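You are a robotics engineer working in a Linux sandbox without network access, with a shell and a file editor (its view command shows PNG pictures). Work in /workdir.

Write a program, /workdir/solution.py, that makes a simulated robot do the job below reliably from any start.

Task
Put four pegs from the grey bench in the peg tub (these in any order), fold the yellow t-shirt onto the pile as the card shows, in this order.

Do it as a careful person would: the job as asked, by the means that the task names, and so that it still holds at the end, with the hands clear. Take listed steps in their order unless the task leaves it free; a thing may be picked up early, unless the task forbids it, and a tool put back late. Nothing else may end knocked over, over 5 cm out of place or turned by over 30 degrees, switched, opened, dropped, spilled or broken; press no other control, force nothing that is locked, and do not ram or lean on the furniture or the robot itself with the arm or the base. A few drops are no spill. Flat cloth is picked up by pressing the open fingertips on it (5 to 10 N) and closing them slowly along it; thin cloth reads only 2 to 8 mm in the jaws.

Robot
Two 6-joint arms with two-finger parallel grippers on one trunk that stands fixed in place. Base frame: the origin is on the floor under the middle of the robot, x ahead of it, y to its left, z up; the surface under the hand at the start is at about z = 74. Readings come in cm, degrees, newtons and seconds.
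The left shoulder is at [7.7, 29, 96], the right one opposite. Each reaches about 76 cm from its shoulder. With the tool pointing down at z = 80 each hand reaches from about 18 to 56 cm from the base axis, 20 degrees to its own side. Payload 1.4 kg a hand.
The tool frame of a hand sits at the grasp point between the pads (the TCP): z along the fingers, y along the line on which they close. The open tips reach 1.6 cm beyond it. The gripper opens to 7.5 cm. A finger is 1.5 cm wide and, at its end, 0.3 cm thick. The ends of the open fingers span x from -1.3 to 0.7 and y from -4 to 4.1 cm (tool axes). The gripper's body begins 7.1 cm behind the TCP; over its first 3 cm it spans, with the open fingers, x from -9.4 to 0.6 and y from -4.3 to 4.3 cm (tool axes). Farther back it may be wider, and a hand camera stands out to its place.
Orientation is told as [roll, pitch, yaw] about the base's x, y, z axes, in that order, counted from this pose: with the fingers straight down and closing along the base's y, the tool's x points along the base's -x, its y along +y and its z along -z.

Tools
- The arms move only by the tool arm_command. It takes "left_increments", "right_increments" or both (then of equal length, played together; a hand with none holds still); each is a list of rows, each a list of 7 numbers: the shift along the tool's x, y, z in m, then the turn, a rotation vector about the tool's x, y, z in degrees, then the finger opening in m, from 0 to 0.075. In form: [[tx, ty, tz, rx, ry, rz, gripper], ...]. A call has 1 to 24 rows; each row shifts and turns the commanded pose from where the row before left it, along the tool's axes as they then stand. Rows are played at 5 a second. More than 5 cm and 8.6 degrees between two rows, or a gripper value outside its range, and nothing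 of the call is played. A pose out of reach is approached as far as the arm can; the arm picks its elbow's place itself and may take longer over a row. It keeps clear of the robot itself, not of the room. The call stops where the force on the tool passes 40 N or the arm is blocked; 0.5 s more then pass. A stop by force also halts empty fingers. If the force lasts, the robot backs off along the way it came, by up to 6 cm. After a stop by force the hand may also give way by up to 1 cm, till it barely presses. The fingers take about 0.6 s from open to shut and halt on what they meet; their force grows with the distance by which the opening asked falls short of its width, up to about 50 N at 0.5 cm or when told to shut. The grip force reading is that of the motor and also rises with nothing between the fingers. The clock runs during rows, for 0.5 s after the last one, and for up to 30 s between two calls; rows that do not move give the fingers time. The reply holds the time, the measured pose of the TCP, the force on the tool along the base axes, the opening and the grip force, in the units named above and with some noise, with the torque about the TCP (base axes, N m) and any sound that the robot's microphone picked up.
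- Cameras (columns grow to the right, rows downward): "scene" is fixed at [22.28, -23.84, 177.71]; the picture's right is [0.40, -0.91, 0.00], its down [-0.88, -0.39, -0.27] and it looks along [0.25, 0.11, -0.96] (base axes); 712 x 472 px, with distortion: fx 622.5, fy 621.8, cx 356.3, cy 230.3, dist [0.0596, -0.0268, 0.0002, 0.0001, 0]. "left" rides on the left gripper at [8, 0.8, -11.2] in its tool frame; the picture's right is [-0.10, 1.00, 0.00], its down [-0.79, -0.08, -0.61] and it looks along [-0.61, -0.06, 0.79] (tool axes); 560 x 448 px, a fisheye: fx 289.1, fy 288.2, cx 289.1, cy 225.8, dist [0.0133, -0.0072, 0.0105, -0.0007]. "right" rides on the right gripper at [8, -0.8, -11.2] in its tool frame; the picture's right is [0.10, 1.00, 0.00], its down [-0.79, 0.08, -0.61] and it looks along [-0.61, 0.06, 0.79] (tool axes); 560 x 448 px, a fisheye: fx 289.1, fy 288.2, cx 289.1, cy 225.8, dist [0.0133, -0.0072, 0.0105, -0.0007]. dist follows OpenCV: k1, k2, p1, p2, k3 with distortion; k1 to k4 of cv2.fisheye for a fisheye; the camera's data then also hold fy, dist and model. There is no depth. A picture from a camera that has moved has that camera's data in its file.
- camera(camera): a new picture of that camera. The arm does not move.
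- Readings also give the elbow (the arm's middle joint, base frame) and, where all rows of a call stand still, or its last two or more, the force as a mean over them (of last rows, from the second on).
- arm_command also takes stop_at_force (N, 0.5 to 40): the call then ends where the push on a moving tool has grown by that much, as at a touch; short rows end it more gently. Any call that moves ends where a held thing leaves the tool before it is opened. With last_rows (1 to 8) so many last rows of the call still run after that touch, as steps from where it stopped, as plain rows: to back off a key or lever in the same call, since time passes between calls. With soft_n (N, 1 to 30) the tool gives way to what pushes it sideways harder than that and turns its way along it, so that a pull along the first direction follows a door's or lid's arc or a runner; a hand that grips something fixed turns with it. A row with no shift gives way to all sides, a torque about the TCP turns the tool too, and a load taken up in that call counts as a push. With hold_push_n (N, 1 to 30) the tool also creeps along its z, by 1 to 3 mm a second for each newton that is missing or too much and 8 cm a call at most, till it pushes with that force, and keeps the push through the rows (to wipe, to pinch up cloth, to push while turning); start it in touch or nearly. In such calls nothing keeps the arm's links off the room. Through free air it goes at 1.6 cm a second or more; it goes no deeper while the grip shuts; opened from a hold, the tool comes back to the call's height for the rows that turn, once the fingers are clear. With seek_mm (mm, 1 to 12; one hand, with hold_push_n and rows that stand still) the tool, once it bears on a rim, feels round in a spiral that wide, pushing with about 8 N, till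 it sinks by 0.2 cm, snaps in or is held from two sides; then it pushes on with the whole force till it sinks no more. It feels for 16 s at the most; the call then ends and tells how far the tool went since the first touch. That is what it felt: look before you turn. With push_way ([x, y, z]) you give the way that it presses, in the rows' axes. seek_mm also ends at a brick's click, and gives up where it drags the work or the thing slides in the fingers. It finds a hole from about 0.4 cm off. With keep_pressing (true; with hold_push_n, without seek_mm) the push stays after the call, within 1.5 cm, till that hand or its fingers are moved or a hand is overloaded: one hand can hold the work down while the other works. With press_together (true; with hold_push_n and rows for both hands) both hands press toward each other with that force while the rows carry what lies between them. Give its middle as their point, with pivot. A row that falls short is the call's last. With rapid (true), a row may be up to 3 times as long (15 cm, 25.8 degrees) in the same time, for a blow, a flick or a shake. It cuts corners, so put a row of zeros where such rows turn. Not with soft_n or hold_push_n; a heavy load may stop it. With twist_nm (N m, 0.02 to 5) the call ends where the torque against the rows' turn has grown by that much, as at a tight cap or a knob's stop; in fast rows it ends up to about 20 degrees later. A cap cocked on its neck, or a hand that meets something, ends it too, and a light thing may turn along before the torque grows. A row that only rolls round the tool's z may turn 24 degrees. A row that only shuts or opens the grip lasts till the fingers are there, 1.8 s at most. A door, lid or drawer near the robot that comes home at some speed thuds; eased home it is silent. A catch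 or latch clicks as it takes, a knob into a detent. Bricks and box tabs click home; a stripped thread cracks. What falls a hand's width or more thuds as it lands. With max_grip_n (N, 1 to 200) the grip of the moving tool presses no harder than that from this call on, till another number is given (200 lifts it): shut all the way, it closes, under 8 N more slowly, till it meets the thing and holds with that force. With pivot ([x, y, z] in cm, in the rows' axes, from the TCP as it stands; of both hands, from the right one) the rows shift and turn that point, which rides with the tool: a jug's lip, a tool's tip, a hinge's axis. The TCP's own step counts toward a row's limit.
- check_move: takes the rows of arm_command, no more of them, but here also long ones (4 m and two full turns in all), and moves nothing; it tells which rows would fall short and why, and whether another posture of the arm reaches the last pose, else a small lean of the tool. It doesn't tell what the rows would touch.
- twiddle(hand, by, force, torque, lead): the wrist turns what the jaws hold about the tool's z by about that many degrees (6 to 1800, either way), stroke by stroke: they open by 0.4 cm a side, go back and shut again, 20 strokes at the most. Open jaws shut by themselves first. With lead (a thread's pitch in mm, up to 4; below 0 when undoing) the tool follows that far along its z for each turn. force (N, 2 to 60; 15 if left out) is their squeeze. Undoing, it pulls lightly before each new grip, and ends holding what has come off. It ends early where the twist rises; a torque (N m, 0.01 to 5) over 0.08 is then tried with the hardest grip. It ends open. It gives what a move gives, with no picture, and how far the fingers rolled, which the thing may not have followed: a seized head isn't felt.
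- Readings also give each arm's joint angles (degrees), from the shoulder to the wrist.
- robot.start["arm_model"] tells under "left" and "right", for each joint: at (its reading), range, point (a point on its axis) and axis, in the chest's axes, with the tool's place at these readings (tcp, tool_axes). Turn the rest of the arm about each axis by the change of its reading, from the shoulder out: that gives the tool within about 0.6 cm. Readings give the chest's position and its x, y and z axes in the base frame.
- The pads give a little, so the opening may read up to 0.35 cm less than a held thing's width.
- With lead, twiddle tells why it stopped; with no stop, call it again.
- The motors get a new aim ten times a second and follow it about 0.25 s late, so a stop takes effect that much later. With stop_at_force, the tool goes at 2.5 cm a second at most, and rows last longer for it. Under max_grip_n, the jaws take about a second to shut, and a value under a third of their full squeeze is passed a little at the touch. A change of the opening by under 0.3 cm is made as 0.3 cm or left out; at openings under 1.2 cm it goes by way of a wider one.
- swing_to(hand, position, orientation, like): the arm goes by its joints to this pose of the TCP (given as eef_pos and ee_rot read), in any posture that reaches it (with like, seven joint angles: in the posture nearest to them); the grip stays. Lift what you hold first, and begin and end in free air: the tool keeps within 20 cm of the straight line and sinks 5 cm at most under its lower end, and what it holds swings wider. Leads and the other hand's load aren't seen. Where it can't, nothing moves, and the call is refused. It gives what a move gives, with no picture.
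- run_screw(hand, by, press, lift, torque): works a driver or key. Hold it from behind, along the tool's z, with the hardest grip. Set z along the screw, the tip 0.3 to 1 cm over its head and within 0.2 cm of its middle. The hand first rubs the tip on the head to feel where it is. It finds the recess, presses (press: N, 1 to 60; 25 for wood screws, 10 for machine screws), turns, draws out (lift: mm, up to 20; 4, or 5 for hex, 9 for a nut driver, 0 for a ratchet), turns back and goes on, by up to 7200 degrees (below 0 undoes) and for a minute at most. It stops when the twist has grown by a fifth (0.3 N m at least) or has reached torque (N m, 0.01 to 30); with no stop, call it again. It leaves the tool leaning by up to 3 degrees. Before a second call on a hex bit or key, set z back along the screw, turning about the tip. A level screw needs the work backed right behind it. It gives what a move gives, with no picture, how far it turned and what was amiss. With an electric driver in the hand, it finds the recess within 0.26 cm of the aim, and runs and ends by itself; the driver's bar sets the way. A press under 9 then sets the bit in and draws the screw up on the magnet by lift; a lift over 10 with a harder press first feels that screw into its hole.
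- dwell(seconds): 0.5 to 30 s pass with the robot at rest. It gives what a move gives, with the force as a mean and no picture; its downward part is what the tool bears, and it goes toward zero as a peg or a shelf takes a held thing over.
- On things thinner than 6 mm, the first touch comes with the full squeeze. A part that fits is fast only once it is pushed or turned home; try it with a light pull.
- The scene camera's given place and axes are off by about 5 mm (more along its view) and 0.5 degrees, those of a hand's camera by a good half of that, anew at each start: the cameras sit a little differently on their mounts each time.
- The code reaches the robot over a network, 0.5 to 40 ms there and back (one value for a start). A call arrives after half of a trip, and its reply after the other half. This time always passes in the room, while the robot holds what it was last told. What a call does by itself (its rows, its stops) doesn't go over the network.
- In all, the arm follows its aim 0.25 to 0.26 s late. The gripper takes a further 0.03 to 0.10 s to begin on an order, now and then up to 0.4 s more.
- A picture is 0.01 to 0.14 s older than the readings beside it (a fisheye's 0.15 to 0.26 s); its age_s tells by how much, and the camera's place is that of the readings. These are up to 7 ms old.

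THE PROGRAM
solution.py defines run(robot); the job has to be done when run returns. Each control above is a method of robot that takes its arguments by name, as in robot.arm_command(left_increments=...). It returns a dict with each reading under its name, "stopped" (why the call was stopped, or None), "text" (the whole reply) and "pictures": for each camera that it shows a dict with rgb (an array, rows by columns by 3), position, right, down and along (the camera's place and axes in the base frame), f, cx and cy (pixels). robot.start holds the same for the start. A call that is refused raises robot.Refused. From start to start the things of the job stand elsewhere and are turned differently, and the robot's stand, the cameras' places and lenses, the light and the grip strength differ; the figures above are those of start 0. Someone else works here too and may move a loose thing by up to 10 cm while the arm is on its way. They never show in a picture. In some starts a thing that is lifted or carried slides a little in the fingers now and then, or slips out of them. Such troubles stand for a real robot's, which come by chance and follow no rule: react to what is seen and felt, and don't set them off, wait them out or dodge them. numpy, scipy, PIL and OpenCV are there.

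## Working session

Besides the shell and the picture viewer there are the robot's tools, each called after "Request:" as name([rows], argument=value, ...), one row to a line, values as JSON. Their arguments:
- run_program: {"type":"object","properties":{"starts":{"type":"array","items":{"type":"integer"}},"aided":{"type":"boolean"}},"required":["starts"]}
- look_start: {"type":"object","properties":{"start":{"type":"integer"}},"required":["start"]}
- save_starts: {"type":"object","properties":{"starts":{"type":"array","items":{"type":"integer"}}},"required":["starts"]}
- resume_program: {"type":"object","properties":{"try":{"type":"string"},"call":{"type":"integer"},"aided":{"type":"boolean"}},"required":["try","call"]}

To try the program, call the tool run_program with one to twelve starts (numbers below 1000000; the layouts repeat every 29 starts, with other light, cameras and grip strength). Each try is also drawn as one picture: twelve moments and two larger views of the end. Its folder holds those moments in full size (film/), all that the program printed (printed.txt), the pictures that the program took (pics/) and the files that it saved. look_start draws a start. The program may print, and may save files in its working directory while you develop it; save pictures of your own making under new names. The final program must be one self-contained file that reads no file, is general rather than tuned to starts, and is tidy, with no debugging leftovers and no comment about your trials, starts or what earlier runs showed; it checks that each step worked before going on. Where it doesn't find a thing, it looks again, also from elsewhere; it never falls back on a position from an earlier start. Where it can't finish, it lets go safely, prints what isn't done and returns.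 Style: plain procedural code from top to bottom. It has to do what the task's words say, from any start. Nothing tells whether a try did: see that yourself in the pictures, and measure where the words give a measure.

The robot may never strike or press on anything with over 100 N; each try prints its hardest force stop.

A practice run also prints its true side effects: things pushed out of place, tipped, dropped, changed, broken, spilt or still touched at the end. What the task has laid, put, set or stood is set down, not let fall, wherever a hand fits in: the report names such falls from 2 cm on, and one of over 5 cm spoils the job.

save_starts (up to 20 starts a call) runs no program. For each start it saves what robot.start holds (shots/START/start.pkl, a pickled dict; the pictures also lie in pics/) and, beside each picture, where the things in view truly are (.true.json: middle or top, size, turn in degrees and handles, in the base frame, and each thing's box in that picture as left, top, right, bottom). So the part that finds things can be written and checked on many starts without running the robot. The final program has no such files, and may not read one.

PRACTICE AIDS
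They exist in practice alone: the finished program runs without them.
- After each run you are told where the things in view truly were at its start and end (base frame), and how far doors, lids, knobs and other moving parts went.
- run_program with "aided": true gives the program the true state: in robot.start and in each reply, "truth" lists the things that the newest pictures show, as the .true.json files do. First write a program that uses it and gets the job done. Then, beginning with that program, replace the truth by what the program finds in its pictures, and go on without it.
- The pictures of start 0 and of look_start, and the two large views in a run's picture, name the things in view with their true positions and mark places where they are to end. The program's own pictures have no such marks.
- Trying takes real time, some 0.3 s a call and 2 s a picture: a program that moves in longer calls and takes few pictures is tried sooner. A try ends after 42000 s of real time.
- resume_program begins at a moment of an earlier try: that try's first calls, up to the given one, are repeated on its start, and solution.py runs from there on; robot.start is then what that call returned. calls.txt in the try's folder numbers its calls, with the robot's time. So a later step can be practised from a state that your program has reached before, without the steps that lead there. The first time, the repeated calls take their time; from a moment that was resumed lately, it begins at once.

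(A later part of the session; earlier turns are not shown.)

```bash
cd /workdir && wc src/*.py && cat src/a_core.py
```

```text
   479   2681  20988 src/a_core.py
   263   1534  12313 src/b_sight.py
   124    805   6095 src/c_bench.py
   209   1351  10445 src/d_pegs.py
   574   3749  28608 src/e_cloth.py
   185   1293   9780 src/f_fold.py
   311   1931  15625 src/g_pile.py
  2145  13344 103854 total
"""Put four pegs in the tub, then fold the yellow t-shirt onto the pile as the card shows.

Lengths are in cm and angles in degrees, in the base frame. Arm postures are six joint angles.
"""
import itertools

import cv2
import numpy as np
from scipy import ndimage, optimize
from scipy.spatial.transform import Rotation

HANDS = ("left", "right")
OTHER = {"left": "right", "right": "left"}
BASE = {"left": np.array([6.0, 30.0, 96.0]), "right": np.array([6.0, -30.0, 96.0])}
PLATE = np.array([16.7, 44.0, 86.0])
JOINT_LOW = np.array([-140.0, -80.0, 18.0, -85.0, 8.0, -115.0])
JOINT_HIGH = np.array([140.0, 112.0, 170.0, 84.0, 172.0, 115.0])
TUCKED = np.array([0.0, 92.0, 76.0, 90.0, 0.0])
ALL_ROUND = np.arange(-180, 180, 5.0)
UP = np.array([0.0, 0.0, 1.0])
DOWN = np.diag([-1.0, 1.0, -1.0])
BENCH = 74.0
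PEG_SEEN = BENCH + 1.0
TUB_HEIGHT = 4.5
TUB_RADIUS = 5.6
TUB_SEEN = BENCH + 3.6
PILE_SEEN = BENCH + 3.5
CARD_SLOPE = 2.7
PEGS = 4
PEG_OPENING = 3.6
LENGTH, BREADTH = 43.5, 30.6
FOLDED = np.array([22.0, 18.0])
PINCH = 3.5
PRESS = 0.65
HEM_SHIFT = 37.0
AT_HEM, AT_SLEEVE = 7.6, 8.7
DRAG_PRESS = 1.0
WIDE = 7.4
FOLD_TRIES = 3

# What the hand hides in the picture of its own camera.
SHUT_FINGERS = np.array([[284, 184], [306, 184], [372, 285], [384, 322], [425, 332], [425, 448], [150, 448],
                         [150, 332], [200, 322], [214, 285]])
OPEN_FINGERS = np.array([[205, 170], [390, 165], [505, 305], [480, 448], [110, 448], [95, 315]])

# Top views of the bench are images on this grid: rows run toward the robot, columns to its right.
CELL = 0.25
GRID_X, GRID_Y = np.meshgrid(np.arange(100, -25, -CELL), np.arange(75, -100, -CELL), indexing="ij")
GRID = np.stack([GRID_X, GRID_Y], -1)

# Balls that cover the hand (tool frame) and the arm as they are, and as the robot keeps them off its other arm.
HAND_BALLS = np.array([[-1.5, 2.5, -3], [-1.5, -2.5, -3], [-7.5, 2.5, -9], [-7.5, -2.5, -9], [-1.5, 2.5, -9],
                       [-1.5, -2.5, -9], [8.3, 0, -11.6], [3.5, 0, -12], [-4.45, 0, -13]])
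BALL_RADII = np.array([2.0] * 8 + [4.5] * 10)
ZONE_BALLS = np.array([[-1, 4.8, -1.2], [-1, -4.8, -1.2], [-9.6, 6.4, -8.9], [-9.6, -6.4, -8.9], [-0.6, 6.7, -10.4],
                       [-0.6, -6.7, -10.4], [-4.4, 3.6, -17.8], [-4.4, -3.6, -17.8], [8.9, 0, -13], [-8.4, 0, -19.8]])
ZONE_RADII = np.array([1.5, 1.5, 1.6, 1.6, 1.3, 1.3, 3.2, 3.2, 1.9, 4.6, 2.9, 5.7, 4.8, 4.8, 4.8, 9, 6, 5, 5])
ON_ROBOT = 3

# Places and turns of the pile for which its way home is worked out, its rim, and how the hand may lean to push it.
PILE_PLACES = np.moveaxis(np.mgrid[-6:76:2, -88:8:2, -60:61:6], 0, -1).astype(float)
PILE_RIM = np.array(list(itertools.product((-11, 0, 11), (-9, 0, 9))), float)
PUSH_LEANS = np.stack([np.linspace(-22, -43, 8), np.linspace(46, 60, 8)])

state = {}


class Trouble(Exception):
    """A step could not be planned or did not work."""


# ---------------------------------------------------------------- geometry

def vec(*values):
    return np.array(values, float)


def norm(v):
    return np.linalg.norm(v, axis=-1)


def unit(angle):
    return np.stack([np.cos(np.radians(angle)), np.sin(np.radians(angle))], -1)


def heading(v):
    return np.degrees(np.arctan2(v[..., 1], v[..., 0]))


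def wrap(angle, period=360):
    return (angle + period / 2) % period - period / 2


def short_of(room, margin):
    return np.clip(margin - room, 0, None)


def at(xy, z):
    """Points with these ground positions and heights."""
    xy, z = np.broadcast_arrays(np.asarray(xy, float), np.asarray(z, float)[..., None])
    return np.concatenate([xy, z[..., :1]], -1)


def turned(rotvec):
    rotvec = np.asarray(rotvec, float)
    return Rotation.from_rotvec(rotvec.reshape(-1, 3), degrees=True).as_matrix().reshape(rotvec.shape + (3,))


def placed(shape, origin, angle):
    """A flat shape, its first axis turned to this angle and its origin put there; one for each origin."""
    origin, angle = np.asarray(origin)[..., None, :], np.asarray(angle)[..., None]
    return origin + shape[:, :1] * unit(angle) + shape[:, 1:] * unit(angle + 90)


def cell(xy):
    row = np.clip(np.rint((GRID_X[0, 0] - xy[..., 0]) / CELL), 0, GRID_X.shape[0] - 1)
    column = np.clip(np.rint((GRID_Y[0, 0] - xy[..., 1]) / CELL), 0, GRID_X.shape[1] - 1)
    return np.nan_to_num(row).astype(int), np.nan_to_num(column).astype(int)


def depth(mask):
    """For each cell, how far it lies inside the mask; below zero outside of it."""
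    inside = cv2.distanceTransform(mask.astype(np.uint8), cv2.DIST_L2, 5)
    outside = cv2.distanceTransform((~mask).astype(np.uint8), cv2.DIST_L2, 5)
    return np.clip(np.where(mask, inside - 0.5, 0.5 - outside) * CELL, -200, 200)


def opened(mask, radius):
    return depth(depth(mask) > radius) > -radius


def closed(mask, radius):
    return depth(depth(mask) > -radius) > radius


def patches(mask, least):
    """The connected parts of a mask with at least this area, the largest first."""
    count, labels, stats, _ = cv2.connectedComponentsWithStats(mask.astype(np.uint8))
    order = sorted(range(1, count), key=lambda k: -stats[k, 4])
    return [labels == k for k in order if stats[k, 4] * CELL ** 2 >= least]


# ---------------------------------------------------------------- the arms

def tool(yaw, tilt=0.0, toward=None):
    """Tool axes: fingers down, turned by yaw, then tilted so that they point toward that heading."""
    yaw, tilt, toward = np.broadcast_arrays(yaw, tilt, yaw if toward is None else toward)
    return turned(at(unit(toward - 90.0), 0) * tilt[..., None]) @ turned(UP * yaw[..., None]) @ DOWN


def bearing(hand, xy):
    return heading(np.asarray(xy)[..., :2] - BASE[hand][:2])


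def chain(hand, joints):
    """TCP, tool axes and the places of shoulder, elbow, wrist and last joint."""
    base, shoulder, elbow, pitch, swing, roll = np.moveaxis(np.radians(joints), -1, 0)[..., None]
    out = np.concatenate([np.cos(base), np.sin(base), 0 * base], -1)
    side = np.cross(UP, out)
    upper, fore, link = (out * np.sin(t) + UP * np.cos(t)
                         for t in (shoulder, shoulder + elbow - 0.2402, shoulder + elbow + pitch))
    places = [BASE[hand] + 2 * out]
    for length, way in ((26.4, upper), (25.22, fore), (7.41, link)):
        places.append(places[-1] + length * way)
    z = link * np.sin(swing) + side * np.cos(swing)
    x = np.cross(side, link)
    x = x * np.cos(roll) + np.cross(z, x) * np.sin(roll)
    return places[-1] + 16.6 * z + 4.45 * x, np.stack([x, np.cross(z, x), z], -1), places


def pose_of(hand, joints):
    return chain(hand, joints)[:2]


def solve(hand, tcp, axes, limited=True):
    """The joints that give this pose; NaN where there are none."""
    x, z = axes[..., 0], axes[..., 2]
    last = tcp - 16.6 * z - 4.45 * x - BASE[hand]
    base = heading(last)
    out, side = at(unit(base), 0), at(unit(base + 90), 0)
    pitch = np.arctan2((z * out).sum(-1), z[..., 2]) % (2 * np.pi)
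    far = (last * out).sum(-1) - 2 - 7.41 * np.sin(pitch)
    high = last[..., 2] - 7.41 * np.cos(pitch)
    bend = np.arccos(np.clip((far ** 2 + high ** 2 - 26.4 ** 2 - 25.22 ** 2) / (2 * 26.4 * 25.22), -1, 1))
    shoulder = np.arctan2(far, high) - np.arctan2(25.22 * np.sin(bend), 26.4 + 25.22 * np.cos(bend))
    unrolled = np.cross(side, out * np.sin(pitch)[..., None] + UP * np.cos(pitch)[..., None])
    roll = np.arctan2((x * np.cross(z, unrolled)).sum(-1), (x * unrolled).sum(-1))
    swing = np.arccos(np.clip((z * side).sum(-1), -1, 1))
    joints = np.degrees(np.stack([np.radians(base), shoulder, bend + 0.2402, pitch - shoulder - bend - 0.2402,
                                  swing, roll], -1))
    if limited:
        motors = joints - state["offsets"][hand]
        beyond = (np.minimum(motors, joints) < JOINT_LOW) | (np.maximum(motors, joints) > JOINT_HIGH)
        stretched = (bend < 0.2) | (motors[..., 2] < state["straightest"][hand])
        joints[beyond.any(-1) | stretched | (motors[..., 2] - motors[..., 1] > 175)] = np.nan
    return joints


def balls(hand, joints, cover=HAND_BALLS):
    """Middles of the balls that cover a hand and its arm."""
    tcp, axes, (shoulder, elbow, wrist, last) = chain(hand, joints)
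    arm = [last, wrist] + [wrist + (elbow - wrist) * k for k in (0.25, 0.5, 0.75, 1)]
    arm += [elbow + (shoulder - elbow) * k for k in (0.33, 0.67, 1)]
    return np.concatenate([tcp[..., None, :] + cover @ np.swapaxes(axes, -1, -2), np.stack(arm, -2)], -2)


def on_plate(points):
    """Whether these places are over the robot's own top plate."""
    return (points[..., 0] < PLATE[0]) & (abs(points[..., 1]) < PLATE[1])


def set_heights(heights):
    """Keep a map of how high things stand, widened for each size of ball."""
    heights = np.where(on_plate(GRID), np.maximum(heights, PLATE[2] + 1.5), heights)
    state["heights"] = {}
    for radius in set(BALL_RADII):
        disc = cv2.getStructuringElement(cv2.MORPH_ELLIPSE, (2 * int(radius / CELL) + 1,) * 2)
        state["heights"][radius] = cv2.dilate(heights.astype(np.float32), disc)


def headroom(hand, joints):
    """How far the hand and arm, but for the fingertips, stay above everything; below zero if out of reach."""
    middles = balls(hand, joints)
    room = [middles[..., k, 2] - radius - state["heights"][radius][cell(middles[..., k, :])]
            for k, radius in enumerate(BALL_RADII[:-ON_ROBOT])]
    as_read = balls(hand, joints - state["offsets"][hand], ZONE_BALLS)[..., :-ON_ROBOT, :]
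    as_read[..., 1] = abs(as_read[..., 1])
    off_plate = (norm(np.maximum(as_read - PLATE, 0)) - ZONE_RADII[:-ON_ROBOT]).min(-1)
    return np.nan_to_num(np.minimum(np.min(room, 0), 4 * (off_plate - 0.7)), nan=-99)


def leeway(hand, joints, other=None):
    """How far the whole hand and arm stay off everything, the other arm included."""
    other = aim_joints(OTHER[hand]) if other is None else other
    tcp = pose_of(hand, joints)[0]
    tips = tcp[..., 2] - 2.6 - state["heights"][4.5][cell(tcp)]
    apart = gap({hand: joints, OTHER[hand]: other}) - 2.5
    return np.nan_to_num(np.min([headroom(hand, joints), tips, apart], 0), nan=-99)


def gap(joints):
    """How far the two arms stay apart, both truly and by their motors' readings."""
    gaps = []
    for read in (0, 1):
        left, right = (balls(hand, joints[hand] - read * state["offsets"][hand], ZONE_BALLS) for hand in HANDS)
        apart = norm(left[..., :, None, :] - right[..., None, :, :]) - ZONE_RADII - ZONE_RADII[:, None]
        gaps.append(apart.min((-1, -2)) + 2 * (1 - read))
    return np.nan_to_num(np.minimum(*gaps), nan=-99)


def postures(hand, tcp, yaw, margin=0.3):
    """For each point, joints that put the TCP there, as upright and as near to this yaw as they can; else NaN."""
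    tilts = np.r_[np.arange(0, 50, 3.0), np.arange(50, 111, 6.0), -8, -16, -24, 10, 20, 30, 40, 50]
    inward = np.arange(len(tilts)) >= len(tilts) - 5
    facing = bearing(hand, tcp)[..., None]
    roll = np.clip(wrap(np.asarray(yaw)[..., None] - facing), -105, 105)
    joints = solve(hand, tcp[..., None, :], tool(facing + roll, tilts, np.where(inward, 180, facing)))
    cost = np.where(headroom(hand, joints) > margin, abs(tilts) + 2 * short_of(joints[..., 2], 30), np.inf)
    best = np.take_along_axis(joints, cost.argmin(-1)[..., None, None], -2)[..., 0, :]
    return np.where(np.isfinite(cost.min(-1))[..., None], best, np.nan)


def tip_drop(axes, opening):
    """How far the lowest fingertip is under the TCP."""
    x, y, z = np.moveaxis(axes[..., 2, :], -1, 0)
    return np.maximum(0.8 * x, -0.7 * x) + abs(y) * (opening / 2 + 0.2) - 1.6 * z


def choices(*options):
    """Every combination of these options, as one flat array for each."""
    return [grid.ravel().astype(float) for grid in np.meshgrid(*options)]


def read_pose(hand):
    reply = state["reply"]
    axes = Rotation.from_euler("xyz", reply[hand + "_ee_rot"], degrees=True).as_matrix() @ DOWN
    return vec(*reply[hand + "_eef_pos"]), axes


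def read_joints(hand):
    """Where the joints truly are."""
    return solve(hand, *read_pose(hand), limited=False) + state["offsets"][hand]


def aim_joints(hand):
    """Where the joints were last told to be."""
    return solve(hand, *state["aim"][hand], limited=False) + state["offsets"][hand]


def aim_point(hand):
    return pose_of(hand, aim_joints(hand))[0]


def lag(hand):
    """How far the TCP stays off its aim."""
    return pose_of(hand, read_joints(hand))[0] - aim_point(hand)


def width(hand):
    return state["reply"][hand + "_width"]


def holds(hand):
    return width(hand) > 0.05 and state["opening"][hand] == 0


# ---------------------------------------------------------------- moving

def between(ways, shares):
    """Postures at these places along a list of postures, counted in steps of the list."""
    return np.stack([np.interp(shares, np.arange(len(ways)), joint) for joint in np.transpose(ways)], -1)


def paced(ways, step):
    """Rows of postures for each hand that follow its way at an even speed, the hands in step."""
    count = len(next(iter(ways.values()))) - 1
    shares = np.linspace(0, count, 30 * count + 1)
    effort = np.full(len(shares) - 1, 1e-6)
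    for hand, way in ways.items():
        tcp, axes = pose_of(hand, between(way, shares))
        turn = Rotation.from_matrix(np.swapaxes(axes[:-1], 1, 2) @ axes[1:]).magnitude()
        effort = np.max([effort, norm(np.diff(tcp, axis=0)) / step, np.degrees(turn) / 7.9], 0)
    total = np.concatenate([[0], np.cumsum(effort)])
    shares = np.interp(np.linspace(0, total[-1], int(np.ceil(total[-1])) + 1)[1:], total, shares)
    return {hand: between(way, shares) for hand, way in ways.items()}


def move(*legs, step=4.6, opening=None, rest=0, **options):
    """Play legs of {hand: postures to pass}, with the fingers going to this opening, then rest some rows."""
    ways = {hand: [aim_joints(hand)] for hand in legs[0]}
    for leg in legs:
        for hand, rows in paced({h: [ways[h][-1], *leg[h]] for h in leg}, step).items():
            ways[hand] += list(rows)
    ways = {hand: np.array(way[1:] + way[-1:] * rest) for hand, way in ways.items()}
    if opening is not None:
        state["opening"].update(dict.fromkeys(ways, opening))
    while len(next(iter(ways.values()))):
        rows = {hand + "_increments": rows_through(hand, way[:24]) for hand, way in ways.items()}
        ways = {hand: way[24:] for hand, way in ways.items()}
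        reply = state["reply"] = state["robot"].arm_command(**rows, **options)
        if reply["stopped"] or "out of reach" in reply["text"]:
            log("STOP", reply["stopped"], [l for l in reply["text"].split("\n") if "reach" in l], *map(aim_joints, ways))  #dev
            state["adrift"] |= set(ways)
            if reply["stopped"] or max(norm(lag(hand)) for hand in ways) > 3.5:
                take_stock()
                raise Trouble(reply["stopped"] or "a move fell short")


def take_stock():
    """After a stop, go on from where the hands are. An arm near full stretch reads false forces, so keep it more bent."""
    for hand in HANDS:
        state["aim"][hand] = read_pose(hand)
        elbow = solve(hand, *read_pose(hand), limited=False)[2]
        if elbow < 38:
            state["straightest"][hand] = max(state["straightest"][hand], elbow + 3)
    state["adrift"] = set(HANDS)


def rows_through(hand, way):
    """The rows that take a hand from its aim through these postures, the last of which becomes its aim."""
    rows = []
    for goal in zip(*pose_of(hand, way - state["offsets"][hand])):
        (tcp, axes), state["aim"][hand] = state["aim"][hand], goal
        turn = Rotation.from_matrix(axes.T @ goal[1]).as_rotvec(degrees=True)
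        rows.append(np.r_[(goal[0] - tcp) @ axes / 100, turn, state["opening"][hand] / 100].tolist())
    return rows


def anchor(hand):
    """Tell a hand its aim outright, as rows that fall short leave the robot with another aim than the program's."""
    tcp, axes = state["aim"][hand]
    angles = Rotation.from_matrix(axes @ DOWN).as_euler("xyz", degrees=True)
    try:
        state["reply"] = state["robot"].swing_to(hand=hand, position=tcp.tolist(), orientation=angles.tolist(),
                                                 like=list(state["reply"][hand + "_joint angles"]))
        state["adrift"].discard(hand)
    except state["robot"].Refused:
        state["aim"][hand] = read_pose(hand)
    log("anchor", hand, hand in state["adrift"], lag(hand))  #dev


def grip(hands, opening, rest=0, **options):
    move({hand: [aim_joints(hand)] for hand in hands}, opening=opening, rest=rest, **options)


def tilted(hand, tcp, axes):
    """The joints for these poses, with the tool tilted outward as far as it must be; NaN where that does not help."""
    tilts = turned(at(unit(bearing(hand, tcp) - 90), 0)[..., None, :] * np.arange(0, 60, 2.0)[:, None])
    options = solve(hand, tcp[..., None, :], tilts @ axes[..., None, :, :])
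    first = np.isnan(options[..., 0]).argmin(-1)
    return np.take_along_axis(options, first[..., None, None], -2)[..., 0, :]


def raised(hand, joints, rise):
    """The posture that much straight above this one; None if there is none."""
    tcp, axes = pose_of(hand, joints)
    joints = tilted(hand, tcp + UP * rise, axes)
    return None if np.isnan(joints[0]) else joints


def route(hand, start, goal, other):
    """Legs of a way between two postures that is clear of the room and of the other arm; None if there is none."""
    ends = [pose_of(hand, joints)[0] for joints in (start, goal)]
    tucked = [np.r_[joints[0], TUCKED] for joints in (start, goal)]
    best = -np.inf, None
    for height, detour in itertools.product((0, 83, 88, 95), ([], tucked, tucked[:1], tucked[1:])):
        lifts = [raised(hand, joints, max(0, height - tcp[2])) for joints, tcp in zip((start, goal), ends)]
        if any(lift is None for lift in lifts):
            continue
        rooms = leeway(hand, between([lifts[0], *detour, lifts[1]], np.linspace(0, len(detour) + 1, 60)), other)
        room = (rooms + short_of(rooms[0], 0).clip(0, 6) * np.interp(np.arange(60), (8, 24), (1, 0))).min()
        if room > best[0] + 0.3:
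            best = room, [lifts[0]], detour + [lifts[1]], [goal]
        if best[0] > 1.5:
            break
    if best[0] < min(0, gap({hand: start, OTHER[hand]: other}) - 2.5) - 0.5:
        return None
    legs = []
    for leg in best[1:]:
        if abs(leg[-1] - start).max() > 0.01 or len(leg) > 1:
            legs.append({hand: leg})
        start = leg[-1]
    return legs or [{hand: [goal]}]


def parked(hand):
    return np.r_[60 if hand == "left" else -75, TUCKED]


def travel(goals, opening=None, rest=0):
    """Take the hands to these postures one after the other, by way of their parking places if need be."""
    for hand in sorted(state["adrift"]):
        anchor(hand)
    aside = [[]] + [[(hand, parked(hand)) for hand in hands] for count in (1, 2)
                    for hands in itertools.permutations(HANDS, count) if not any(map(holds, hands))]
    for first, then in itertools.product(aside, itertools.permutations(goals.items())):
        places, trips = {hand: aim_joints(hand) for hand in HANDS}, []
        for hand, goal in first + list(then):
            trips.append(route(hand, places[hand], goal, places[OTHER[hand]]))
            places[hand] = goal
            if trips[-1] is None:
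                break
        else:
            for legs in trips:
                move(*legs, opening=opening if list(legs[0])[0] in goals else None, rest=rest)
            return
    raise Trouble("there is no clear way for the hands")


def rise(hands, height, opening=None):
    """Lift these hands straight up, as far as they can go."""
    goals = {}
    for hand in hands:
        lifts = (raised(hand, aim_joints(hand), height * share) for share in (1, 0.6, 0.3))
        goals[hand] = [next((lift for lift in lifts if lift is not None), aim_joints(hand))]
    move(goals, opening=opening)


def park(hand):
    """Take a hand out of the way, to its own side."""
    if abs(parked(hand) - aim_joints(hand)).max() > 8:
        travel({hand: parked(hand)})


def wake(robot):
    state.clear()
    state.update(robot=robot, reply=robot.start, offsets={}, skew={}, tint={}, mount={}, adrift=set())
    state.update(misses=dict.fromkeys(HANDS, 0), straightest=dict.fromkeys(HANDS, 25.0))
    for hand in HANDS:
        state["offsets"][hand], state["skew"][hand], state["tint"][hand] = np.zeros(6), np.zeros(3), np.zeros(3)
        tcp, axes = read_pose(hand)
        picture = robot.start["pictures"][hand]
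        state["mount"][hand] = (picture["position"] - tcp) @ axes, axes.T @ frame_of(picture)
    state["aim"] = {hand: read_pose(hand) for hand in HANDS}
    state["opening"] = {hand: min(width(hand), 7.5) for hand in HANDS}
    far = np.min([norm(GRID - BASE[hand][:2]) for hand in HANDS], 0)
    set_heights(np.clip(BENCH + CARD_SLOPE * np.maximum(far - 54, GRID_X - 58), BENCH + 7, BENCH + 27))
```

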